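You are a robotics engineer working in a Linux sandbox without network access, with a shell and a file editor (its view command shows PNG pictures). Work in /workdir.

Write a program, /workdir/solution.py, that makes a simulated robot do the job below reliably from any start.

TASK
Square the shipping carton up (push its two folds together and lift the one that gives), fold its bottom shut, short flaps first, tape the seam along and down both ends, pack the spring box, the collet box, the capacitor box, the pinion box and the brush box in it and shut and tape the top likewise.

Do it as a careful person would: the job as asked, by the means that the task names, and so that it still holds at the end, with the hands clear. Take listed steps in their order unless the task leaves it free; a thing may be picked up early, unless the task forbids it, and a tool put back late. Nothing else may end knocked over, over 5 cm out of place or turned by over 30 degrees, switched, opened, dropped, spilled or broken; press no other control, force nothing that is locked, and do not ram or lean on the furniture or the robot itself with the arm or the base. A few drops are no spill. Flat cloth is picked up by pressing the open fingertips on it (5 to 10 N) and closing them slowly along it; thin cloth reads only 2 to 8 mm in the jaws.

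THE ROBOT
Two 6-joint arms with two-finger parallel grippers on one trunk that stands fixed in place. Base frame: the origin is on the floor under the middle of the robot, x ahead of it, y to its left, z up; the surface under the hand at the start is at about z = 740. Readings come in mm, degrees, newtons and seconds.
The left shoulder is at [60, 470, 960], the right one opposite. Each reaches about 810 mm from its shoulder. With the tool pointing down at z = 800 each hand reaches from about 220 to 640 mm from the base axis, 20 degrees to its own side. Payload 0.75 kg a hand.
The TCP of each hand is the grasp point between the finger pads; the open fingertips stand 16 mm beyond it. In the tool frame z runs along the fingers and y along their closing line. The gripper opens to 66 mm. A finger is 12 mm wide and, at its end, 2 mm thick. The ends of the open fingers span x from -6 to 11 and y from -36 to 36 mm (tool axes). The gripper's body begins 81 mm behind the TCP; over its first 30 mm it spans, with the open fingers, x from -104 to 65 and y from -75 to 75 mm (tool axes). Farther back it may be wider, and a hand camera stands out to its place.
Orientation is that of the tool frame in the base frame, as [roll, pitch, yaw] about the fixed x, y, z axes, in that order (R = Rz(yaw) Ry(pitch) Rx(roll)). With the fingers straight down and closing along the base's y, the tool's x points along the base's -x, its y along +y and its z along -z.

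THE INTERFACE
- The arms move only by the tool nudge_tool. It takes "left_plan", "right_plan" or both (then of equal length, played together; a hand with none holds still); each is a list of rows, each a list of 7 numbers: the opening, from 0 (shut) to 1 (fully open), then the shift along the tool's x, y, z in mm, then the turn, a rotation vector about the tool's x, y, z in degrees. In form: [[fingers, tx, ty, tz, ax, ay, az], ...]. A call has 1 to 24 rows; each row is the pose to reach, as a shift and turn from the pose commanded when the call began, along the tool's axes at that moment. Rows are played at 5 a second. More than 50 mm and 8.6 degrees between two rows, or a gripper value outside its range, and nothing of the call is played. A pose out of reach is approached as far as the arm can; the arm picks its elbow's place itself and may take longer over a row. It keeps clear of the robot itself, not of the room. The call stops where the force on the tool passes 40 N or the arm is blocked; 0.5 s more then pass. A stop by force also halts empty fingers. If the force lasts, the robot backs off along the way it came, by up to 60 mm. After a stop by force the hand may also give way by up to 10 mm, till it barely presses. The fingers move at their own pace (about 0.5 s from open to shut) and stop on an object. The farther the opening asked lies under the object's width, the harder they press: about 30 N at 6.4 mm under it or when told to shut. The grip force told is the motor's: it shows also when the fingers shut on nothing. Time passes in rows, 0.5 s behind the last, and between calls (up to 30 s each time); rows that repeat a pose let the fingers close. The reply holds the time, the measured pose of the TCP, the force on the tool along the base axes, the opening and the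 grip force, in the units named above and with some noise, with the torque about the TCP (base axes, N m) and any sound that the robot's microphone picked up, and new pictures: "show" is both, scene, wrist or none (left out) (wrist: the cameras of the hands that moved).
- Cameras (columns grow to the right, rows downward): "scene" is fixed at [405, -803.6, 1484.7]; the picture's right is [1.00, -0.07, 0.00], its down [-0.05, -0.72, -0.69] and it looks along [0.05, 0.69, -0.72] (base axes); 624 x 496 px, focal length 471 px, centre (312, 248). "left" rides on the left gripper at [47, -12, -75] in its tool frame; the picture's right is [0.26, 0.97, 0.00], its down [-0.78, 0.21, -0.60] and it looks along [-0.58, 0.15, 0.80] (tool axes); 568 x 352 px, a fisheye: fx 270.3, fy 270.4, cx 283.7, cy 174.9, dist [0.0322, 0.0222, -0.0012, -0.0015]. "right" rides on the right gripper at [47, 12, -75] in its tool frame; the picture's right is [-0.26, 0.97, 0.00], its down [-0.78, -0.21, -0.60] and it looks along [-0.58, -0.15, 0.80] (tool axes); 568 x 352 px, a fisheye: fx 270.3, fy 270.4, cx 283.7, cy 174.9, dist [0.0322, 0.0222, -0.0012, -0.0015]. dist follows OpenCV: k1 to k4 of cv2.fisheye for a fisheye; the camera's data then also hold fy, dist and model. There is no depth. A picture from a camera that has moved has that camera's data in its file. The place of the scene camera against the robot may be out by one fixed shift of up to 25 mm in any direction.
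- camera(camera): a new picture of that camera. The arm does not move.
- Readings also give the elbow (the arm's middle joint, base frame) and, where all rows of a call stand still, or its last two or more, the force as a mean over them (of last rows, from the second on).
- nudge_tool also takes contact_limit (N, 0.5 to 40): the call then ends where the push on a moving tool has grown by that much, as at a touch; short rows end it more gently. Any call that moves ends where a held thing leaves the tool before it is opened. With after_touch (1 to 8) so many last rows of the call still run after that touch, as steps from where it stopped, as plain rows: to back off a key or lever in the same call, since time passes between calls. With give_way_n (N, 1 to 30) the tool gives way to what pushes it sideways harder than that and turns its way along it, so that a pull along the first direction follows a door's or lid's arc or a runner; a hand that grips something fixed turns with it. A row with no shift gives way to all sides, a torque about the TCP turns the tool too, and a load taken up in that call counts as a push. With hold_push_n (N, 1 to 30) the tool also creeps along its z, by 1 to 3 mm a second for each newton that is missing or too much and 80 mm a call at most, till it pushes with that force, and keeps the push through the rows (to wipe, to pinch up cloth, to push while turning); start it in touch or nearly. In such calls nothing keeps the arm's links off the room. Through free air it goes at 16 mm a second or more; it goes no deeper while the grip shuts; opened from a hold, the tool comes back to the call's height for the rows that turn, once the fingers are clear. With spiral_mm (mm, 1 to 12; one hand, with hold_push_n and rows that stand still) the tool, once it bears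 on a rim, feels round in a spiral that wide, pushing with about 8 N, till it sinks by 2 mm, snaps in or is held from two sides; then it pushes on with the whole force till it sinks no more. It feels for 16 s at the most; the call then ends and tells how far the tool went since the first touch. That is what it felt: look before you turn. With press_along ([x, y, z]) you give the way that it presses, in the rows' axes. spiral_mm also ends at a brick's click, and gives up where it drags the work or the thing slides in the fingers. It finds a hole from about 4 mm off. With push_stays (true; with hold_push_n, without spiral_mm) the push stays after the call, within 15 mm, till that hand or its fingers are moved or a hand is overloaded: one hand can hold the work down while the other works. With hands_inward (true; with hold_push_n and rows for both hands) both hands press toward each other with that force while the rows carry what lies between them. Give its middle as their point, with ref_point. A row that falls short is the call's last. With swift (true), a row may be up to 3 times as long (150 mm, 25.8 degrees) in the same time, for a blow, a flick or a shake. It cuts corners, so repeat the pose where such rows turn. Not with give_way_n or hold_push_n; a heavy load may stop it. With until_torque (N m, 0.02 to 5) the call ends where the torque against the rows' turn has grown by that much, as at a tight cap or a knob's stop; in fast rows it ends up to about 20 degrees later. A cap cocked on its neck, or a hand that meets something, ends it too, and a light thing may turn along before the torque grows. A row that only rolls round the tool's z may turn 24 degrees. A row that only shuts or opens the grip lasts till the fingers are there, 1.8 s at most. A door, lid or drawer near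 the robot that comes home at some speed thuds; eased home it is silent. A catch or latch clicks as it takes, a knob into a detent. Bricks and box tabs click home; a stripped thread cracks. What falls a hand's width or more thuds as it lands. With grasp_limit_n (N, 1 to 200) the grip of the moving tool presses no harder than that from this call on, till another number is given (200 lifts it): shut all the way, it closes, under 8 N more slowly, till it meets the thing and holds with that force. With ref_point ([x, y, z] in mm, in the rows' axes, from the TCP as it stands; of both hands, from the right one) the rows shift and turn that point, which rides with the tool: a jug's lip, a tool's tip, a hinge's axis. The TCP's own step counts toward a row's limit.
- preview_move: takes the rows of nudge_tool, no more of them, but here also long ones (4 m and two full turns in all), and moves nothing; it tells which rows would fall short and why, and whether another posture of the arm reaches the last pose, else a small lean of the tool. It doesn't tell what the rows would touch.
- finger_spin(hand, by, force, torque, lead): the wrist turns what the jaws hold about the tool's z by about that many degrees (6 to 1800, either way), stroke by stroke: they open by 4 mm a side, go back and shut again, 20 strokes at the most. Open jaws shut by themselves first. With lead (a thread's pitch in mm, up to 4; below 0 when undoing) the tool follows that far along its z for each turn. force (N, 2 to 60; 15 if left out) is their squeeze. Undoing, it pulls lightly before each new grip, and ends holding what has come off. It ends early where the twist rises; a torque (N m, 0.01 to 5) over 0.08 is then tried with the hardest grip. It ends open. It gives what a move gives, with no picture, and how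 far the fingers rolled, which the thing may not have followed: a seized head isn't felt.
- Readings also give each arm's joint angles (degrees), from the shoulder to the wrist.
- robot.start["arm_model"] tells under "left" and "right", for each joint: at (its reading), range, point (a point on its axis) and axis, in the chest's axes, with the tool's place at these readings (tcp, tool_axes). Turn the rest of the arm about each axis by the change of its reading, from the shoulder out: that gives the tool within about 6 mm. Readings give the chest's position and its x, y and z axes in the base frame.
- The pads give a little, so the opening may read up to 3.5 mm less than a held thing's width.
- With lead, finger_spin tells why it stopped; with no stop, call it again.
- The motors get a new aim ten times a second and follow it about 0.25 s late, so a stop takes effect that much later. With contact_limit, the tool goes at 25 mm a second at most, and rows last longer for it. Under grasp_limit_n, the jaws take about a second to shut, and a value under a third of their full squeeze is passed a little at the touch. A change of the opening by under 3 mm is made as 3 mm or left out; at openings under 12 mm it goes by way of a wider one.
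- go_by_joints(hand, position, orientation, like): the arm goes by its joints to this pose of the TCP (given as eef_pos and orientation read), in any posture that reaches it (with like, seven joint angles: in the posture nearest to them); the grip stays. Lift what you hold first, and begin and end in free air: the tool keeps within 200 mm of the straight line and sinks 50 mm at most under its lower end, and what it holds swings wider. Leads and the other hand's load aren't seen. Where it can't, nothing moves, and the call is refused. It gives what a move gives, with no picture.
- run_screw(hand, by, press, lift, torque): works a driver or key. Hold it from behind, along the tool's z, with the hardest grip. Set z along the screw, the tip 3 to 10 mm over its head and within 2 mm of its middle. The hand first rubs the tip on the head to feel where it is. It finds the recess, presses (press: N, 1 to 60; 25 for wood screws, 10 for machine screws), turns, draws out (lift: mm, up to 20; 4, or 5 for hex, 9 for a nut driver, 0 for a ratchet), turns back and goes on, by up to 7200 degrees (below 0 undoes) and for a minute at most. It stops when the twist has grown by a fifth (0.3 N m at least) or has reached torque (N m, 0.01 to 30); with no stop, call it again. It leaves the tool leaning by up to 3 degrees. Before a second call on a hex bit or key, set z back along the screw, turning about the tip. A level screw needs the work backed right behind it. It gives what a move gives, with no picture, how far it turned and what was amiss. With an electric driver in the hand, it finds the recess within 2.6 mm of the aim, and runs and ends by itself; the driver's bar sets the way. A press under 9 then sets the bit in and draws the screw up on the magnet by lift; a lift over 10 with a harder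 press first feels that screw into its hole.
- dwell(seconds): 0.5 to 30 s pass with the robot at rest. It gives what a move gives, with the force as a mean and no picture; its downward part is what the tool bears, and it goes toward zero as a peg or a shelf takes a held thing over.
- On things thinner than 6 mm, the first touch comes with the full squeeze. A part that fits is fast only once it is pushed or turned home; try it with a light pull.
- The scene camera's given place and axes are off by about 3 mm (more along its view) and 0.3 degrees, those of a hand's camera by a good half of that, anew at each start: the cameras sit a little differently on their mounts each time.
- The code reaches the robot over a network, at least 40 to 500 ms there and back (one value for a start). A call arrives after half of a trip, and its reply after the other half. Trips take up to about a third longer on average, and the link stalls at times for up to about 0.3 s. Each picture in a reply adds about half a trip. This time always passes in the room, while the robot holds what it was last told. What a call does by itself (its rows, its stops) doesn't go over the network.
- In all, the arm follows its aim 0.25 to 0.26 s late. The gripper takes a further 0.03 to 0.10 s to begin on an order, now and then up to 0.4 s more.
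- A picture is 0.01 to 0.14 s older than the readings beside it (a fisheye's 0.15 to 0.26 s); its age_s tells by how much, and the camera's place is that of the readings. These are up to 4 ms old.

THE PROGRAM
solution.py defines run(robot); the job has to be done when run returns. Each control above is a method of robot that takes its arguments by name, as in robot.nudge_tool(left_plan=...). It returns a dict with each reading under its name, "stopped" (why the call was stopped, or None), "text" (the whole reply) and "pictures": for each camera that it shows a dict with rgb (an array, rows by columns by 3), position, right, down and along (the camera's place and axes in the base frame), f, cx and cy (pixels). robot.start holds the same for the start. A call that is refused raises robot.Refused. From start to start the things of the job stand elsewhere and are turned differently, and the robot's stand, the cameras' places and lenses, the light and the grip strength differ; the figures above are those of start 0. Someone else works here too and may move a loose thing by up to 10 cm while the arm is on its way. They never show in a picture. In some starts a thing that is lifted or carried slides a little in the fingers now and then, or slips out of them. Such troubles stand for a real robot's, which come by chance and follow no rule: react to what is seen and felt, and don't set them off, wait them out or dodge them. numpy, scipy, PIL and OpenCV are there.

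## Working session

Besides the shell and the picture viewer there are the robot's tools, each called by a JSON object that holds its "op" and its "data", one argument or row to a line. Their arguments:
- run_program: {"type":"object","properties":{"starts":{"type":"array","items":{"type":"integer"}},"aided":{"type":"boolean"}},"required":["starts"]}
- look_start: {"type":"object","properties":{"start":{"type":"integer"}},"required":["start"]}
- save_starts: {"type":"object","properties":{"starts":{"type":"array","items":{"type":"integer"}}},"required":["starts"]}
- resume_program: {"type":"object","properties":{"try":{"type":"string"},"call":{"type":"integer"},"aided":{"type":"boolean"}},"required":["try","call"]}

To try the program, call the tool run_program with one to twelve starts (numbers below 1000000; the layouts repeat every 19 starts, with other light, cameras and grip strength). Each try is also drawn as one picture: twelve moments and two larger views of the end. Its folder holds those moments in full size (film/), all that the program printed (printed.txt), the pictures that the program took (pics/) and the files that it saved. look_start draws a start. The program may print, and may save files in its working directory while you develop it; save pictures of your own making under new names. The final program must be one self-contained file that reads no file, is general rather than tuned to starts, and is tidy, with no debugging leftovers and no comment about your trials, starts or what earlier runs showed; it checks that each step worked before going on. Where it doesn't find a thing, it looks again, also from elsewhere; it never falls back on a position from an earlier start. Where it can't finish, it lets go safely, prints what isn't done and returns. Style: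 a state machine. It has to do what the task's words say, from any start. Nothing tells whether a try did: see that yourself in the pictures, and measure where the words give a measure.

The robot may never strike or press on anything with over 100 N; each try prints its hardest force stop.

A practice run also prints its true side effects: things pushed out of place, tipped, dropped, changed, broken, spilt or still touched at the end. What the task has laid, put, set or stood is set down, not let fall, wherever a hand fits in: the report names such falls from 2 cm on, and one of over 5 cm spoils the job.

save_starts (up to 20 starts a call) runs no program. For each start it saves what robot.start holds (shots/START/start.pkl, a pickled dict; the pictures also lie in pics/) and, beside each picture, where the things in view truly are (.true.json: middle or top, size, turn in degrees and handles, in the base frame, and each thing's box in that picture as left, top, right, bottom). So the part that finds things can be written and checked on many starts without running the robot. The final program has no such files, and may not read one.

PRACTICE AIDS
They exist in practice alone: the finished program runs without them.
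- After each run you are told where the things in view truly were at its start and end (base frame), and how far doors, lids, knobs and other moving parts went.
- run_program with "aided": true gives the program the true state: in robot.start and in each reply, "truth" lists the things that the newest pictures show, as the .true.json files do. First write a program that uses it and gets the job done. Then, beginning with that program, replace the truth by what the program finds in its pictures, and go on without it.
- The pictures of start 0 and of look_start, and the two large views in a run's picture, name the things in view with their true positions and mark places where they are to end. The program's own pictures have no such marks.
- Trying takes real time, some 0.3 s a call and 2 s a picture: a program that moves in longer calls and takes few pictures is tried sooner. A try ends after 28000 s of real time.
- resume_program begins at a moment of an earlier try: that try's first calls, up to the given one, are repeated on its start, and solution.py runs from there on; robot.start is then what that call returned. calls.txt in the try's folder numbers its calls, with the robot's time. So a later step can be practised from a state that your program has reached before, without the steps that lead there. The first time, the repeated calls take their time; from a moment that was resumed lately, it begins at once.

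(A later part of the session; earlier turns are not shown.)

```bash
cd /workdir && cat src/20_arms.py
```

```text
# ---------------------------------------------------------------- the arms

Goal = namedtuple("Goal", "pose grip push", defaults=(None, NO_PUSH))


class Arm:
    """Kinematics and state of one arm, with a model of its soft, sticky joints."""

    UPPER, FORE, HAND, TIP, CRANK = 305.94, 300.0, 216.0, 16.0, 11.31
    LOW = np.array([-173, -102, 6, -173, -103, -173.0])
    HIGH = np.array([173, 68, 175, 173, 124, 173.0])
    STRETCH = 601.0
    BENCH = Block(upright([-200, 0, 400], 0), np.array([390.0, 700, 435]))
    STIFFNESS = np.radians([85, 265, 227, 48, 70, 25])
    FRICTION = np.array([0.30, 0.42, 0.45, 0.2, 0.17, 0.33])
    SAG = np.array([0, 0.19, 0.14, 1.4, 0.65, 0])
    FINGER_BALLS = np.array([[0, 30, -12, 12], [0, -30, -12, 12], [0, 35, -55, 26], [0, -35, -55, 26]], float)
    BODY_BALLS = np.array([[0, -56, -110, 21], [0, 56, -110, 21], [0, -28, -110, 24], [0, 28, -110, 24], [51, 0, -100, 17],
                           [-82, 0, -135, 27], [-45, 0, -135, 18], [0, 0, -145, 38], [0, 0, -216, 48]], float)
    HAND_BALLS = np.vstack([FINGER_BALLS, BODY_BALLS])

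    def __init__(self, name, reply):
        self.name = name
        side = 1 if name == "left" else -1
        self.shoulder = np.array([60.0, 470.0 * side, 960.0])
        self.signs = np.array([-side, 1, 1, -side, 1, -side], float)
        self.read(reply)
        self.grip = 1.0
        self.load, self.contact = None, np.zeros(3)
        self.cargo = np.zeros((0, 4))
        self.rest()

    def read(self, reply):
        tool = Rotation.from_euler("xyz", reply[self.name + "_orientation"], degrees=True).as_matrix()
        self.pose = Pose(np.array(reply[self.name + "_eef_pos"], float), tool).back(-self.TIP)
        self.joints = np.delete(np.array(reply[self.name + "_joint angles"], float), 2)
        self.opening = reply[self.name + "_opening"]

    def rest(self):
        """Takes the measured pose for the commanded one, as the robot does after a stop."""
        self.sent, self.aim, self.push = self.pose, self.joints.copy(), NO_PUSH
        self.drift, self.trim, self.synced = np.zeros(6), np.zeros(6), False

    @property
    def target(self):
        return self.forward(self.aim)

    def chain(self, joints):
        """The hand's pose, and a point and the direction of every joint's axis."""
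        q = joints * self.signs
        waist = turn(Z, q[0])
        elbow = self.shoulder + waist @ turn(Y, q[1] + self.CRANK) @ Z * self.UPPER
        fore = waist @ turn(Y, q[1] + q[2] - 90)
        wrist = elbow + fore[:, 0] * self.FORE
        twisted = fore @ turn(X, q[3])
        bent = twisted @ turn(Y, q[4])
        hand = Pose(wrist + bent[:, 0] * self.HAND, bent @ turn(X, q[5]) @ turn(Y, 90))
        points = np.array([self.shoulder, self.shoulder, elbow, wrist, wrist, wrist])
        ways = np.array([Z, waist[:, 1], waist[:, 1], fore[:, 0], twisted[:, 1], bent[:, 0]])
        return hand, points, ways * self.signs[:, None]

    def forward(self, joints):
        return self.chain(joints)[0]

    def slack(self, pose):
        """How much farther out the wrist could be; the shoulder's range shortens a low reach."""
        wrist = pose.back(self.HAND).p - self.shoulder
        rise = 90 - self.CRANK - self.HIGH[1] + 0.5 - azimuth([norm(wrist[:2]), wrist[2]])
        return min(self.STRETCH, (self.UPPER + self.FORE) * cos(max(rise, 0))) - norm(wrist)

    def postures(self, pose):
        """Both sets of joint angles that give a pose, whatever the joints' ranges."""
        wrist = pose.back(self.HAND).p - self.shoulder
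        span = min(norm(wrist), self.UPPER + self.FORE - 0.5)
        rise = np.degrees(np.arccos((self.UPPER ** 2 + span ** 2 - self.FORE ** 2) / (2 * self.UPPER * span)))
        knee = np.degrees(np.arccos((self.UPPER ** 2 + self.FORE ** 2 - span ** 2) / (2 * self.UPPER * self.FORE)))
        arm = [azimuth(wrist), azimuth([wrist[2], norm(wrist[:2])]) - rise - self.CRANK, 180 - knee + self.CRANK]
        m = (turn(Z, arm[0]) @ turn(Y, arm[1] + arm[2] - 90)).T @ pose.R @ turn(Y, -90)
        twist, roll = azimuth([-m[2, 0], m[1, 0]]), azimuth([m[0, 2], m[0, 1]])
        bend = np.degrees(np.arccos(np.clip(m[0, 0], -1, 1)))
        return [np.array(arm + wrist_joints) * self.signs
                for wrist_joints in ([twist, bend, roll], [wrap(twist + 180), -bend, wrap(roll + 180)])]

    def margin(self, joints):
        return float(min((joints - self.LOW).min(), (self.HIGH - joints).min()))

    def within_reach(self, pose):
        """The pose, leant toward the shoulder as far as the arm's length demands."""
        axis = np.cross(pose.R[:, 2], pose.p - self.shoulder)
        for lean in range(70):
            leant = pose.turned(unit(axis), lean) if lean else pose
            if self.slack(leant) >= 0:
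                return leant
        raise Unreachable(f"the {self.name} arm is too short")

    def solve(self, pose, near=None):
        """Joint angles for a pose: those nearest to `near`, or those with the wrist bent forward."""
        options = self.postures(self.within_reach(pose))
        joints = options[0] if near is None else min(options, key=lambda q: np.abs(q - near).sum())
        if self.margin(joints) < 0:
            raise Unreachable(f"the {self.name} arm's joints end before {np.round(joints)}")
        return joints

    def room(self, poses, blocks):
        """How far the hand's body keeps from blocks."""
        centres = np.array([pose.at(self.BODY_BALLS[:, :3]) for pose in poses])
        return min((gap(block, centres) - self.BODY_BALLS[:, 3]).min() for block in blocks)

    def ease(self, poses, blocks=()):
        """How far the arm keeps from its limits and from blocks along a way, and the joint angles to begin with."""
        way = poses[:1]
        for pose in poses[1:]:
            count = int(max(way[-1].angle_to(pose) / 12, norm(pose.p - way[-1].p) / 50)) + 1
            way += [way[-1].toward(pose, (i + 1) / count) for i in range(count)]
        spare = min(10 + min(self.slack(pose) for pose in way) / 3, 2 * self.room(way, [self.BENCH, *blocks]))
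        options = [self.postures(self.within_reach(pose)) for pose in way]
        results = []
        for first in options[0]:
            joints, worst = first, spare
            for pair in options:
                after = min(pair, key=lambda q: np.abs(q - joints).sum())
                worst = min(worst, self.margin(after) + 8, abs(after[4]) - 10, (70 - np.abs(after - joints).max()) / 1.5)
                joints = after
            results.append((min(worst, 25) - (first[4] < 0), first))
        return max(results, key=lambda result: result[0])

    def torques(self, joints, place, force):
        """Joint torques (N m) that a force at a place makes."""
        _, points, ways = self.chain(joints)
        return np.einsum("ij,ij->i", np.cross(place - points, force), ways) / 1000

    def command(self, joints, push):
        """The pose to command so that the arm comes to these joint angles and pushes with this force."""
        hand, points, ways = self.chain(joints)
        weights = [((points[2] + points[3]) / 2, 8.8, 3), (hand.back(156).p, 7.8, 6), ((points[1] + points[2]) / 2, 7.8, 2)]
        gravity = sum(self.torques(joints, place, -weight * Z) * (np.arange(6) < count) for place, weight, count in weights)
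        effort = self.torques(joints, hand.at(self.contact), push)
        if self.load is not None:
            effort = effort + self.torques(joints, hand.at(self.load[1]), self.load[0] * Z)
        return self.forward(joints - self.SAG * gravity + effort / self.STIFFNESS + self.FRICTION * self.drift + self.trim)

    def balls(self, joints):
        """Spheres (x, y, z, radius) that enclose the forearm, the hand and what it holds."""
        hand, points, _ = self.chain(joints)
        local = np.vstack([self.HAND_BALLS, self.cargo])
        forearm = [[*(points[2] + share * (points[3] - points[2])), 48] for share in (0, 0.25, 0.5, 0.75)]
        return np.vstack([np.column_stack([hand.at(local[:, :3]), local[:, 3]]), forearm])


class Rig:
    """Moves both arms."""

    READY = np.array([5, -25, 105, 0, 85, 0.0])

    def __init__(self, robot):
        self.robot = robot
        self.left, self.right = self.arms = Arm("left", robot.start), Arm("right", robot.start)
        self.obstacles = lambda: []
        self.rips = 0

    def call(self, control, **arguments):
        reply = getattr(self.robot, control)(**arguments)
        if "left_eef_pos" in reply:
            for arm in self.arms:
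                arm.read(reply)
        self.rips += sum(line.count("rip") for line in reply["text"].splitlines() if line.startswith("heard"))
        return reply

    def wait(self, seconds):
        self.call("dwell", seconds=seconds)

    def play(self, tracks, **options):
        """Runs tracks {arm: [(joints, grip, push), ...]} of equal length."""
        rows = {arm: [] for arm in tracks}
        for knots in zip(*tracks.values()):
            steps = {}
            for arm, (joints, grip, push) in zip(tracks, knots):
                arm.drift = np.clip(arm.drift + (joints - arm.aim) / 0.2, -1, 1)
                arm.aim, arm.grip, arm.push = joints, grip, push
                steps[arm] = (rows[arm][-1][0] if rows[arm] else arm.sent), arm.command(joints, push)
            parts = max(int(max(norm(a.back(Arm.TIP).p - b.back(Arm.TIP).p) / 46, a.angle_to(b) / 8.3)) + 1
                        for a, b in steps.values())
            for arm, (a, b) in steps.items():
                rows[arm] += [(a.toward(b, (i + 1) / parts), arm.grip) for i in range(parts)]
        count = len(next(iter(rows.values())))
        chunk = -(-count // -(-count // 24))
        for first in range(0, count, chunk):
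            plans = {}
            for arm in tracks:
                origin = arm.sent.back(Arm.TIP)
                part = rows[arm][first:first + chunk]
                plans[arm.name + "_plan"] = [[float(v) for v in (grip, *origin.local(pose.back(Arm.TIP).p),
                                                                 *to_vector(origin.R.T @ pose.R))] for pose, grip in part]
                arm.sent = part[-1][0]
            reply = self.call("nudge_tool", **plans, **options)
            if reply["stopped"] or "would meet" in reply["text"]:
                for arm in tracks:
                    arm.rest()
                raise Blocked(reply["stopped"] or "the arms would meet")
            if "out of reach" in reply["text"]:
                for arm in tracks:
                    arm.synced = False

    def move(self, ways, step=25.0, sweep=6.0, **options):
        """Takes hands along straight lines through {arm: goal or goals}, `step` mm and `sweep` degrees a row."""
        ways = {arm: [g if isinstance(g, Goal) else Goal(g) for g in (way if isinstance(way, list) else [way])]
                for arm, way in ways.items()}
        legs = max(len(way) for way in ways.values())
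        last = {arm: Goal(arm.target, arm.grip, arm.push) for arm in ways}
        tracks = {arm: [] for arm in ways}
        for leg in range(legs):
            goals = {arm: way[min(leg, len(way) - 1)] for arm, way in ways.items()}
            goals = {arm: Goal(arm.within_reach(g.pose), last[arm].grip if g.grip is None else g.grip, g.push)
                     for arm, g in goals.items()}
            count = max(int(max(norm(g.pose.p - last[arm].pose.p) / step, g.pose.angle_to(last[arm].pose) / sweep,
                                norm(g.push - last[arm].push) / 4)) + 1 for arm, g in goals.items())
            shares = list(np.arange(1, count + 1) / count)
            if leg == legs - 1:
                shares[-1:] = [1 - 0.4 / count, 1 - 0.1 / count, 1]
            for arm, goal in goals.items():
                for share in shares:
                    near = tracks[arm][-1][0] if tracks[arm] else arm.aim
                    joints = arm.solve(last[arm].pose.toward(goal.pose, share), near)
                    if np.abs(joints - near).max() > 100:
                        raise Unreachable(f"the {arm.name} wrist would have to flip")
                    tracks[arm].append((joints, goal.grip, last[arm].push + share * (goal.push - last[arm].push)))
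            last = goals
        self.play(tracks, **options)

    def jaws(self, grips, rows=4, **options):
        self.play({arm: [(arm.aim, grip, arm.push)] * rows for arm, grip in grips.items()}, **options)

    def settle(self, arms, tolerance=2.0, rounds=3):
        """Makes up for what the joints' friction has left of the way; for hands in free air."""
        for _ in range(rounds):
            astray = [arm for arm in arms if norm(arm.pose.p - arm.target.p) > tolerance]
            if not astray:
                return
            for arm in astray:
                levers = np.array([arm.torques(arm.aim, arm.pose.p, force)[:3] for force in np.eye(3)]) * np.radians(1000)
                error = np.r_[np.linalg.solve(levers.T @ levers + 0.3 * np.eye(3), levers.T @ (arm.target.p - arm.pose.p)), 0, 0, 0]
                error[np.abs(error) < 0.05] = 0
                onward = error * arm.drift > 0.5 * np.abs(error)
                arm.trim = np.clip(arm.trim + np.where(onward, error, 0.3 * error), -1.5, 1.5)
                arm.drift = np.where(error != 0, np.sign(error), arm.drift)
            self.play({arm: [(arm.aim, arm.grip, arm.push)] * 2 for arm in astray})

    def sync(self, arm, joints):
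        """Goes to nearby joint angles by an absolute order, after which the commanded pose is known again."""
        arm.drift, arm.trim = np.sign(joints - arm.aim), np.zeros(6)
        pose = arm.command(joints, NO_PUSH)
        try:
            reply = self.call("go_by_joints", hand=arm.name, position=pose.back(Arm.TIP).p.tolist(),
                              orientation=Rotation.from_matrix(pose.R).as_euler("xyz", degrees=True).tolist(),
                              like=np.insert(joints, 2, 0).tolist())
        except self.robot.Refused:
            return
        if reply["stopped"]:
            arm.rest()
            raise Blocked(reply["stopped"])
        arm.sent, arm.aim, arm.push, arm.synced = pose, joints, NO_PUSH, True

    def clearance(self, arm, joints, blocks):
        """How far the arm keeps from the table, the blocks and the other arm."""
        balls = arm.balls(joints)
        other = self.arms[arm is self.left]
        theirs = other.balls(other.aim)
        gaps = [balls[:, 2] - TABLE - 45 - balls[:, 3],
                (np.linalg.norm(balls[:, None, :3] - theirs[:, :3], axis=2) - theirs[:, 3]).min(1) - balls[:, 3]]
        gaps += [gap(block, balls[:, :3]) - balls[:, 3] for block in blocks + [arm.BENCH]]
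        return min(values.min() for values in gaps)

    def route(self, arm, joints):
        """Joint angles to pass on the way to `joints` so as to keep clear of everything."""
        def raised(q, height):
            pose = arm.forward(q) + height * Z
            try:
                return [arm.solve(pose, q)] if height else []
            except Unreachable:
                return []

        def worst(stops):
            samples = [a + (b - a) * share for a, b in zip(stops, stops[1:])
                       for share in np.linspace(0, 1, int(np.abs(b - a).max() / 6) + 2)]
            return min(self.clearance(arm, q, blocks) for q in samples)

        blocks = self.obstacles()
        enough = min(20, worst([arm.aim] * 2) - 3, worst([joints] * 2) - 3)
        best, most = None, -np.inf
        for middle, height in itertools.product(([], [self.READY]), (0, 60, 130, 220)):
            stops = [arm.aim] + raised(arm.aim, height) + middle + raised(joints, height) + [joints]
            room = worst(stops)
            if room > most:
                best, most = stops, room
            if room >= enough:
                break
        return best

    def travel(self, arm, goal, grip=None, near=None, pace=7.0):
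        """Takes a hand through free air to a pose or to joint angles."""
        joints = arm.solve(goal, near) if isinstance(goal, Pose) else goal
        stops = self.route(arm, joints)
        arm.trim = np.zeros(6)
        for a, b in zip(stops, stops[1:]):
            if a[4] * b[4] < 0:
                self.sync(arm, b)
                continue
            count = int(1.5 * (np.abs(b - a) * [1.8, 1.8, 1.6, 0.8, 1, 0.7]).max() / pace) + 2
            shares = (1 - cos(np.arange(1, count + 1) * 180 / count)) / 2
            self.play({arm: [(a + (b - a) * share, arm.grip if grip is None else grip, NO_PUSH) for share in shares]})
        if not arm.synced or np.abs(arm.joints - joints).max() > 8:
            self.sync(arm, joints)
        if np.abs(arm.joints - joints).max() > 8:
            raise Blocked(f"the {arm.name} arm did not get there")

    def begin(self, arm, ways, grip=None, avoid=(), enough=25):
        """Takes a hand to the start of the easiest of {choice: poses}, earlier ones winning ties; gives the choice."""
        rated = {choice: arm.ease(poses, avoid) for choice, poses in ways.items()}
        choice = max(rated, key=lambda c: min(rated[c][0], enough))
        if rated[choice][0] < -8:
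            raise Unreachable(f"the {arm.name} arm finds no way to do that there")
        self.travel(arm, ways[choice][0], grip, near=rated[choice][1])
        return choice
```

```bash
cd /workdir && cat dev/harness.py dev/build.py dev/dry2.py dev/exp.py dev/an8.py
```

```text
import pickle, sys, time
np.set_printoptions(suppress=True, precision=1, linewidth=200)
class Counted:
    def __init__(s, robot, n=0): s._r, s.n, s.start, s.Refused, s.last, s.heard = robot, n, robot.start, robot.Refused, robot.start, []
    def __getattr__(s, name):
        if name.startswith('__'): raise AttributeError(name)
        def f(**kw):
            s.n += 1
            rep = getattr(s._r, name)(**kw)
            if 'left_eef_pos' in rep: s.last = rep
            for l in rep['text'].split('\n'):
                if 'heard' in l: s.heard.append(l.replace('heard: ', ''))
                if 'out of reach' in l or 'would meet' in l: print('!!', s.n, l[:160])
            if rep.get('stopped'): print('!! STOP', s.n, rep['stopped'][:160])
            return rep
        return f
def true_carton(T, expected):
    g = lambda n: T.get('shipping carton' + n)
    def fit(shear):
        c = Carton(Pose(np.zeros(3), np.eye(3)), shear, (0.0,) * 8); A, B = [], []
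        for i, n in enumerate([' right', ' back', ' left', ' front']):
            w = g(n + ' wall' if i < 3 else '')
            if w: A.append(c.wall(i).p); B.append(w['centre'])
            for j, e in enumerate([' bottom flap', ' top flap']):
                if g(n + e):
                    f = c.flap(i + 4 * j); A += [f.p, f.at([60, 0, 0])]; B += [g(n + e)['pivot'], np.array(g(n + e)['pivot']) + 60 * np.array(g(n + e)['axis'])]
        A, B = np.array(A), np.array(B); R = Rotation.align_vectors(B - B.mean(0), A - A.mean(0))[0].as_matrix(); p = B.mean(0) - R @ A.mean(0)
        return np.abs(A @ R.T + p - B).mean(), R, p
    lw = g(' left wall') or g(' right wall')
    shear = lw['now'] if lw else optimize.minimize_scalar(lambda a: fit(a)[0], bounds=(1, 140)).x
    err, R, p = fit(shear)
    if err > 2: print('TRUTH FIT', err)
    names = [' right', ' back', ' left', ' front']; ends = [' bottom flap', ' top flap']
    if R[2, 2] < -0.7:
        R = R @ turn(X, 180); shear = 180 - shear; names = [' right', ' front', ' left', ' back']; ends = ends[::-1]
    old = expected.bends if expected else (0.0,) * 8
    return Carton(Pose(p, R), shear, tuple(g(n + e)['now'] if g(n + e) else old[4 * j + i] for j, e in enumerate(ends) for i, n in enumerate(names)))
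def show(c):
    tilt = np.degrees(np.arccos(np.clip(abs(c.pose.R[2]).max(), 0, 1)))
    return f"C{c.pose.p.round().astype(int)} y{c.yaw:.0f} t{tilt:.0f} w{c.shear:.0f} b" + '/'.join(f'{b:.0f}' for b in c.bends[:4])
class TrueEyes:
    def __init__(s, rig):
        s.rig, s.T = rig, {}
        s.add(rig.robot.start)
    def add(s, rep):
        s.T = {k: v for k, v in s.T.items() if 'carton' not in k}
        s.T.update({t['name']: t for t in rep.get('truth', [])})
    def see(s, cam='scene'): s.add(s.rig.call('camera', camera=cam)); return s.T
    def carton(s, expected):
        s.add(s.rig.robot.last); at = expected.pose.p if expected else np.array([440., -200, 750])
        if not s.T.get('shipping carton inside'): s.see()
        if sum('flap' in n for n in s.T) < 6:
            arm = s.rig.right if s.rig.right.load is None else s.rig.left
            s.rig.travel(arm, Pose(np.array([at[0] - 110, at[1] + (-60 if arm is s.rig.right else 160), 1040.]), axes(-Z, -X))); s.add(s.rig.robot.last)
            if sum('flap' in n for n in s.T) < 6: s.see()
        return true_carton(s.T, expected)
    def gun(s):
        s.see()
        if 'red tape gun' not in s.T:
            s.rig.travel(s.rig.right, Pose(np.array([420, -500, 1000.]), axes(-Z, -X))); s.see('right')
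        t = s.T['red tape gun']; return upright(t['centre'], t['yaw'])
    def boxes(s):
        s.see(); return {n: upright(s.T[n + ' box']['centre'], s.T[n + ' box']['yaw']) for n in BOXES if n + ' box' in s.T}
    def gun_pose(s, guess):
        s.T.pop('red tape gun', None); s.add(s.rig.robot.last)
        if 'red tape gun' not in s.T: s.see('right')
        t = s.T['red tape gun']; c, h = np.array(t['centre']), np.array(t['handles'][0])
        a = axes(np.array([-94., -17, 0]), Y); b = axes(h - c, guess.R[:, 1])
        return Pose(c, b @ a.T)
    def gun_hold(s, guess):
        hand = s.rig.right.pose; hold = s.gun_pose(hand @ guess.inverse()).inverse() @ hand
        print('   hold', hold.p, 'z', hold.R[:, 2] * 100, 'slope %.0f' % azimuth([hold.R[0, 2], -hold.R[2, 2]]))
        return hold
if CFG.get('truth', '1') == '1': Eyes = TrueEyes
def note(job, what):
    rig = job.rig; out = f'#{rig.robot.n} {what} '
    out += ' '.join(f"{a.name[0]}{(a.pose.p - a.target.p).round().astype(int)}o{a.opening:.0f}" for a in rig.arms if np.abs(a.aim - job.PARKED).max() > 1 and a.name[0] in CFG.get('arms', 'lr'))
    if CFG.get('notes', '1') == '1':
        E = TrueEyes(rig); E.add(rig.robot.last)
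        try: c = true_carton(E.T, job.carton); out += ' ' + show(c) * (show(c) != getattr(job, 'shown', '')); job.shown = show(c)
        except Exception as e: c = None
        if job.gun_hold is not None and c:
            g = c.lid.inverse() @ E.gun_pose(job.right.pose @ job.gun_hold.inverse())
            out += f" roller{g.at(Gun.ROLLER).round().astype(int)} lean{azimuth([-g.R[2, 0], g.R[0, 0]]):.0f}"
            h = (c.lid @ g).inverse() @ job.right.pose; out += f" hold{h.p.round().astype(int)} s{azimuth([h.R[0, 2], -h.R[2, 2]]):.0f}"
    print(out, *[h[:40] for h in rig.robot.heard]); rig.robot.heard.clear()
Job.note = note
def save(job, name):
    rig = job.rig; robot, obs = rig.robot, rig.obstacles; rig.robot = rig.obstacles = None
    pickle.dump(job, open(f'ck_{robot.n:04d}_{name}.pkl', 'wb')); rig.robot, rig.obstacles = robot, obs
class Loader(pickle.Unpickler):
    def find_class(s, m, n): return globals()[n] if n in globals() and not m.startswith(('numpy', 'scipy', 'builtins')) else super().find_class(m, n)
def run(robot):
    import types
    m = sys.modules.get(Job.__module__)
    if m is None or getattr(m, 'Job', None) is not Job:
        m = sys.modules[Job.__module__] = types.ModuleType(Job.__module__); m.__dict__.update(globals())
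    if 'resume' in CFG:
        _, n, name = CFG['resume'].split('/')[-1][:-4].split('_', 2)
        job = Loader(open(CFG['resume'], 'rb')).load(); job.rig.robot = Counted(robot, int(n)); job.rig.obstacles = job.obstacles
        job.rig.__dict__.setdefault('rips', 0)
        for a in job.rig.arms: a.__dict__ = {**Arm(a.name, robot.start).__dict__, **a.__dict__}
        if CFG.get('at', '').startswith('exp'): return globals()[CFG['at']](job)
        state = getattr(job, CFG.get('at', name))
    else:
        job = Job(Counted(robot)); state = job.survey
    while state:
        save(job, state.__name__)
        print(f"== #{job.rig.robot.n} t={job.rig.robot.last['clock']:.0f} {state.__name__}", show(job.carton) if job.carton else '')
        if state.__name__ == CFG.get('stop') and job.rig.robot.n > int(n if 'resume' in CFG else 0): break
        state = state()
"""build.py [final] | build.py dev [key=value ...]   keys: resume=RUN:STATE[#n] stop=STATE truth=0/1"""
import sys,glob,pickle,os
src=''.join(open(f).read() for f in sorted(glob.glob('/workdir/src/*.py')))
a=sys.argv[1:]
if a and a[0]=='dev':
    cfg=dict(x.split('=',1) for x in a[1:])
    if 'resume' in cfg:
        run,name=cfg['resume'].split(':'); run=glob.glob(f'/workdir/runs/{run}*')[0]
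        fs=sorted(glob.glob(f'{run}/ck_*_{name}.pkl')) or sorted(glob.glob(f'{run}/ck_{name}_*.pkl'))
        cfg['resume']=fs[int(cfg.get('nth',0))]; print('try',run[9:],'call',int(os.path.basename(cfg['resume']).split('_')[1]))
    src+='\n\nCFG = '+repr(cfg)+'\n'+open('/workdir/dev/harness.py').read()
    if cfg.get('at','').startswith('exp'): src+='\n'+open('/workdir/dev/exp.py').read()
open('/workdir/solution.py','w').write(src)
compile(src,'solution.py','exec')
"""kinematic dry run: dry2.py start [WORKx WORKy yaw]"""
import sys,glob,pickle,json
exec(''.join(open(f).read() for f in sorted(glob.glob('/workdir/src/*.py'))))
np.set_printoptions(suppress=True, precision=0, linewidth=200)
def truth(s):
    T={}
    for c in('scene','left','right'):
        for t in json.load(open(f'/workdir/shots/{s}/pics/000_{c}.true.json'))['things']: T[t['name']]=t
    return T
class FakeRobot:
    class Refused(Exception): pass
    def __init__(s,n): s.start=pickle.load(open(f'/workdir/shots/{n}/start.pkl','rb'))
class Eyes:
    def __init__(s,rig): s.rig=rig
    def carton(s,e):
        if e: return e
        t=T.get('shipping carton',dict(centre=[425,-205,742],yaw=-113)); R=axes(-turn(Z,t['yaw'])@Y,heading(t['yaw']))
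        return Carton(Pose(np.array(t['centre'])+R@[75,4.6,0],R),2.0,(0.0,)*8)
    def gun(s):
        t=T.get('red tape gun',dict(centre=[620,-520,769],yaw=5)); return upright(t['centre'],t['yaw'])
    def boxes(s): return {n:upright(T[n+' box']['centre'],T[n+' box']['yaw']) for n in BOXES if n+' box' in T}
    def gun_hold(s,g): return g
st={}; DBG=__import__('os').environ.get('DBG')
def upd(k,v,f=min): st[k]=f(st.get(k,v),v)
def play(rig,tracks,**o):
    rig.rips+=1
    for knots in zip(*tracks.values()):
        for a,(q,g,p) in zip(tracks,knots):
            upd(a.name[0]+'jump',np.abs(q-a.aim).max(),max); a.aim,a.grip,a.push=q,g,p; a.joints=q; a.pose=a.forward(q); a.synced=True
            upd(a.name[0]+'lim',a.margin(q)); upd(a.name[0]+'q5',abs(q[4]))
            b=a.balls(q); upd(a.name[0]+'z',(b[4:,2]-b[4:,3]).min()-TABLE); upd(a.name[0]+'bench',(gap(a.BENCH,b[:,:3])-b[:,3]).min())
            if DBG and (gap(a.BENCH,b[:,:3])-b[:,3]).min()<0: print(a.name,q,a.pose.p,(gap(a.BENCH,b[:,:3])-b[:,3]).argmin(),b[(gap(a.BENCH,b[:,:3])-b[:,3]).argmin()])
            if job.carton: upd(a.name[0]+'cart',min((gap(k,b[4:13,:3])-b[4:13,3]).min() for k in job.carton.blocks()[:4]))
        A,B=[a.balls(a.aim) for a in rig.arms]; skip=[0,1,2,3]
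        A=np.delete(A,skip,0); upd('arms',(np.linalg.norm(A[:,None,:3]-B[4:,:3],axis=2)-B[4:,3]-A[:,3:]).min())
Rig.play=play; Rig.call=lambda *a,**k:None
def sync(rig,a,q): a.aim=a.joints=q; a.pose=a.forward(q); a.synced=True; upd(a.name[0]+'flips',st.get(a.name[0]+'flips',0)+1,max)
Rig.sync=sync
wr=Arm.within_reach
def within(a,p):
    r=wr(a,p)
    if sys._getframe(1).f_code.co_name not in('solve','ease','<listcomp>'): upd(a.name[0]+'lean',r.angle_to(p),max)
    return r
Arm.within_reach=within
Job.note=lambda j,w: notes.append(w) if not isinstance(w,str) else None
def dry(n,verbose=True):
    global T,job,notes
    T=truth(n); job=Job(FakeRobot(n)); state=job.survey
    while state:
        st.clear(); notes=[]; name=state.__name__
        try: state=state()
        except Setback as e: print(n,name,'FAIL',e); return
        if verbose: print(f'{name:13s}',' '.join(f'{k}={v:.0f}' for k,v in sorted(st.items()) if not(k.endswith(('lim','bench','cart','z','q5','arms')) and v>30 or k.endswith('lean') and v<1 or k.endswith('jump') and v<20)),notes[:2])
if __name__=='__main__':
    if len(sys.argv)>2: Job.WORK=np.array([float(v) for v in sys.argv[2:4]]); Job.WORK_YAW=float(sys.argv[4])
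    dry(int(sys.argv[1]))
def exp(self):
    rig, left, right, lid = self.rig, self.left, self.right, self.carton.lid
    rig.begin(right, {0: [self.roller(130, 70, 12).pose, self.roller(0, 12, 12).pose, self.roller(-126, -55, 52).pose]})
    self.gun_hold = self.eyes.gun_hold(self.gun_hold)
    right.contact = self.gun_hold.local(Gun.ROLLER)
    press = leaning(lid.at([-75, 0, 0]), lid.R @ heading(150), 45)
    rig.begin(left, {0: [press + 95 * Z, press]}, 1.0)
    rig.move({left: [press + 55 * Z, Goal(press + 35 * Z, push=-7 * Z), Goal(press, push=-22 * Z)]}, step=8)
    def g(x, y, z, f):
        a = self.roller(x, z, 12, -f * Z); return a._replace(pose=a.pose + y * lid.R[:, 1])
    for x, y, f in ((100, 0, 2), (100, 0, 3.5), (100, 0, 5), (100, 0, 6.5), (50, 17, 8), (50, 14, 8), (50, 11, 8), (50, 8, 8), (10, -14, 8), (10, -11, 8), (10, -8, 8), (100, 0, 8)):
        rig.move({right: g(x, y, 24, 0)}, step=12); rig.settle([right])
        rig.move({right: [g(x, y, 12, 0), g(x, y, 12, f)]}, step=5)
        rig.move({right: g(x - 32, y, 12, f)}, step=5); self.note((x, y, f))
        rig.move({right: g(x - 32, y, 24, 0)}, step=8)
    rig.move({right: g(130, 0, 70, 0)}); self.note('end')
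    rig.call('camera', camera='scene'); rig.move({right: g(60, 0, 24, 0)}); rig.call('camera', camera='left')
from dry2 import *
r=FakeRobot(18); L,R=Arm('left',r.start),Arm('right',r.start)
def hand(side,stage,sense,facing,W=(445,-160)):
    rise,roll,yaw,dip,swing=stage
    body=upright([*W,864+rise],yaw)@Pose(np.zeros(3),turn(X,sense*roll)); tilt=dip*cos(roll)
    return body@Pose(np.array([side*(114+28*abs(sin(swing))),0,-22]),turn(Z,-swing)@axes(-side*X*cos(tilt)-Z*sin(tilt),facing*Z))
for y1 in(-75,-85,-95):
  for d0,sw in((0,0),(10,0),(10,-15),(10,15),(25,0),(25,15),(25,25),(32,15),(32,0)):
    st=[(0,0,-45,d0,sw),(20,0,(y1-45)/2,d0,sw/2),(60,0,y1,10,0),(75,45,y1,0,0),(75,90,y1,0,0),(75,135,y1,10,0),(45,180,y1,20,0),(-73,180,y1,25,0)]
    print(y1,d0,sw,[[round(a.ease([hand(s,x,sense,f) for x in st])[0]) for sense in(1,-1) for f in(1,-1)] for a,s in((L,-1),(R,1))])
```

```bash
cd /workdir && cat dev/vis.py; ls runs | tail -12; tail -60 runs/069_start18/printed.txt
```

```text
import numpy as np, json, cv2
from lib import *
def load(f):
    f=f.replace('.png','').replace('.json','')
    d=json.load(open(f+'.json')); d={k:(np.array(v) if isinstance(v,list) else v) for k,v in d.items()}
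    d['rgb']=cv2.imread(f+'.png')[:,:,::-1].copy(); return d
def camR(c):
    M=np.c_[c['right'],c['down'],c['along']]; u,_,v=np.linalg.svd(M); return u@v
def proj(c,P,R=None,t=None):
    R=camR(c) if R is None else R; t=c['position'] if t is None else t
    v=(np.atleast_2d(P)-t)@R
    if 'dist' in c:
        r=np.hypot(v[:,0],v[:,1])+1e-9; th=np.arctan2(r,v[:,2]); k=c['dist']; t2=np.minimum(th,1.6)**2
        d=th*(1+t2*(k[0]+t2*(k[1]+t2*(k[2]+t2*k[3]))))
        return np.c_[c['cx']+c['f']*d*v[:,0]/r,c['cy']+c['fy']*d*v[:,1]/r]
    return np.c_[c['cx']+c['f']*v[:,0]/v[:,2],c['cy']+c['f']*v[:,1]/v[:,2]]
def rays(c,uv,R=None):
    R=camR(c) if R is None else R; uv=np.atleast_2d(uv).astype(float)
    x=(uv[:,0]-c['cx'])/c['f']; y=(uv[:,1]-c['cy'])/c.get('fy',c['f'])
    if 'dist' in c:
        d=np.hypot(x,y)+1e-9; th=d.copy(); k=c['dist']
        for i in range(12):
            t2=th*th; th=d/(1+t2*(k[0]+t2*(k[1]+t2*(k[2]+t2*k[3]))))
        v=np.c_[np.sin(th)*x/d,np.sin(th)*y/d,np.cos(th)]
    else:
        v=np.c_[x,y,np.ones(len(x))]; v/=np.linalg.norm(v,axis=1)[:,None]
    return v@R.T
def onplane(c,uv,z,R=None,t=None):
    t=c['position'] if t is None else t
    r=rays(c,uv,R); return t+r*((z-t[2])/r[:,2])[:,None]
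def draw(im,c,segs,col=(0,255,0),s=1,R=None,t=None):
    for a,b in segs:
        uv=proj(c,np.linspace(a,b,12),R,t)
        if np.abs(uv).max()<5000: cv2.polylines(im,[np.round((uv+0.5)*s*16-8).astype(np.int32)],False,col,1,cv2.LINE_AA,4)
def boxsegs(c,size,yaw):
    R=Rz(yaw); h=np.array(size)/2; P=lambda a,b,d:np.array(c)+R@(h*[a,b,d]); S=[]
    for a,b,a2,b2 in((1,1,1,-1),(1,-1,-1,-1),(-1,-1,-1,1),(-1,1,1,1)):
        S+=[(P(a,b,1),P(a2,b2,1)),(P(a,b,-1),P(a2,b2,-1)),(P(a,b,1),P(a,b,-1))]
    return S
def truthsegs(th):
    S=[]
    for t in th:
        if t['name'].endswith(' box'): S+=boxsegs(t['centre'],t['size'],t['yaw'])
        if t['name']=='shipping carton':
            S+=boxsegs(np.array(t['centre'])+Rz(t['yaw'])@[75,0,9],[370,246,0],t['yaw'])
    return S
061_start49
062_start18
063_start18
064_start18
065_start18
066_start18
067_start18
068_start18
069_start18
070_start18
071_start18
072_start18
== #117 t=433 take_gun C[ 444 -139  864] y-48 t0 w88 b89/53/89/53
#122 10 r[0 0 2]o66 C[ 444 -139  864] y-48 t0 w88 b89/53/89/53
#126 gripped r[2 0 0]o22 C[ 444 -139  864] y-48 t0 w88 b89/53/89/53
   hold [-51.7 -14.6 -13.3] z [ 84.    0.4 -54.2] slope 33
== #128 t=457 tape C[ 444 -139  864] y-48 t0 w88 b89/53/89/53
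   hold [-52.4 -16.9 -13.2] z [ 84.5   1.8 -53.5] slope 32
#136 held l[-9 -4  9]o66 r[-1 -1  1]o22 C[ 445 -139  864] y-48 t0 w88 b90/88/90/90 roller[158   1  71]
#138 down l[-9 -4  9]o66 r[ 2 -1 -1]o22 C[ 445 -139  864] y-48 t0 w88 b90/88/90/90 roller[151   1 -56]
#140 roll l[-9 -4  9]o66 r[0 2 0]o22 C[ 445 -139  864] y-48 t0 w88 b90/88/90/90 roller[128   4 -55]
#142 roll l[-9 -4  9]o66 r[-3  5  1]o22 C[ 445 -139  864] y-48 t0 w88 b90/88/90/90 roller[124   4   1]
#144 roll l[-9 -4  9]o66 r[-4  3 -2]o22 C[ 445 -139  864] y-48 t0 w88 b90/88/90/90 roller[122   0   6]
#146 roll l[-9 -4  9]o66 r[ 1 -4 -5]o22 C[ 445 -139  864] y-48 t0 w88 b90/88/90/90 roller[120  -3   7]
#148 roll l[-9 -4  9]o66 r[ 0 -4  1]o22 C[ 445 -139  864] y-48 t0 w88 b90/90/90/90 roller[37 -3 11] heard: rip, rip
#150 aside l[0 3 9]o0 r[ 0 -3  1]o22 C[ 445 -138  864] y-48 t0 w88 b90/90/90/90 roller[38 -3 12]
#153 roll l[0 3 9]o0 r[ 0 -3  0]o22 C[ 445 -138  864] y-48 t0 w88 b90/90/90/90 roller[-34  -7  12] heard: rip, rip heard: rip
#155 roll l[0 2 9]o0 r[ 1 -4  1]o22 C[ 445 -138  864] y-48 t0 w88 b90/90/90/90 roller[-102   -4   11]
#157 roll l[0 2 9]o0 r[ 8 -8  5]o22 C[ 445 -138  864] y-48 t0 w88 b90/90/90/90 roller[-103   -3   12]
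#159 roll l[0 2 9]o0 r[ 13 -10  13]o22 C[ 445 -139  864] y-48 t0 w88 b90/90/90/90 roller[-100    3   12]
#161 roll l[2 1 9]o0 r[16 -8 42]o25 C[ 445 -139  864] y-48 t0 w88 b90/90/90/90 roller[-77  11  11] heard: snap, rip
#163 cut l[2 1 9]o0 r[1 0 5]o22 C[ 444 -140  864] y-48 t0 w88 b90/90/90/90 roller[-217   24   34] heard: rip, snap
== #167 t=544 put_gun C[ 444 -139  864] y-48 t0 w88 b89/90/89/90
#172 down r[ 3 -3  8]o22 C[ 444 -139  864] y-48 t0 w88 b90/90/90/90 roller[ 392   79 -143]
== #182 t=588 turn_over C[ 443 -139  864] y-48 t0 w88 b90/90/90/90
#187 (1, [1, 1]) l[ 0 -2  3]o59 r[0 0 6]o60 C[ 443 -139  864] y-48 t0 w88 b90/90/90/90
#190 squeezed l[13  8  1]o59 r[-7  6 -2]o59 C[ 432 -140  864] y-62 t0 w88 b90/90/90/90
#191 (20, 0, -68.78423108741357, 25, 12) l[6 3 3]o59 r[-8  6 -5]o60 C[ 414 -141  864] y-78 t0 w88 b90/90/90/90
#192 (60, 0, -90, 10, 0) l[-4  0 -1]o59 r[-1  0 -3]o60 C[ 405 -142  884] y-90 t3 w88 b90/90/90/90
#193 (75, 45, -90, 0, 0) l[-5 -3  5]o59 r[-1 -1 -3]o60 C[ 431 -144  883] y-90 t20 w88 b90/90/90/90
#194 (75, 90, -90, 0, 0) l[-5 -4 -4]o59 r[-1  0 -5]o60 C[ 455 -145  883] y-89 t11 w88 b90/90/90/90
#195 (75, 135, -90, 10, 0) l[-6 -5 -8]o59 r[ 1 -1 -5]o60 C[ 483 -146  903] y-88 t43 w88 b90/90/90/90
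#196 (45, 180, -90, 20, 0) l[-24 -19  -2]o59 r[-11  18  -2]o60 C[ 445 -159  819] y-78 t0 w88 b90/90/90/90
!! STOP 197 stopped in row 10 (right hand): the force on the tool passed its limit at 44 N (the readings are from after the stop); the commanded pose is now the measured on
Traceback (most recent call last):
  File "solution.py", line 1059, in run
    state = state()
  File "solution.py", line 914, in turn_over
    rig.move(goals([stage], 9), step=10, sweep=5)
    ~~~~~~~~^^^^^^^^^^^^^^^^^^^^^^^^^^^^^^^^^^^^^
  File "solution.py", line 427, in move
    self.play(tracks, **options)
    ~~~~~~~~~^^^^^^^^^^^^^^^^^^^
  File "solution.py", line 398, in play
    raise Blocked(reply["stopped"] or "the arms would meet")
<run_path>.Blocked: stopped in row 10 (right hand): the force on the tool passed its limit at 44 N (the readings are from after the stop); the commanded pose is now the measured one
```

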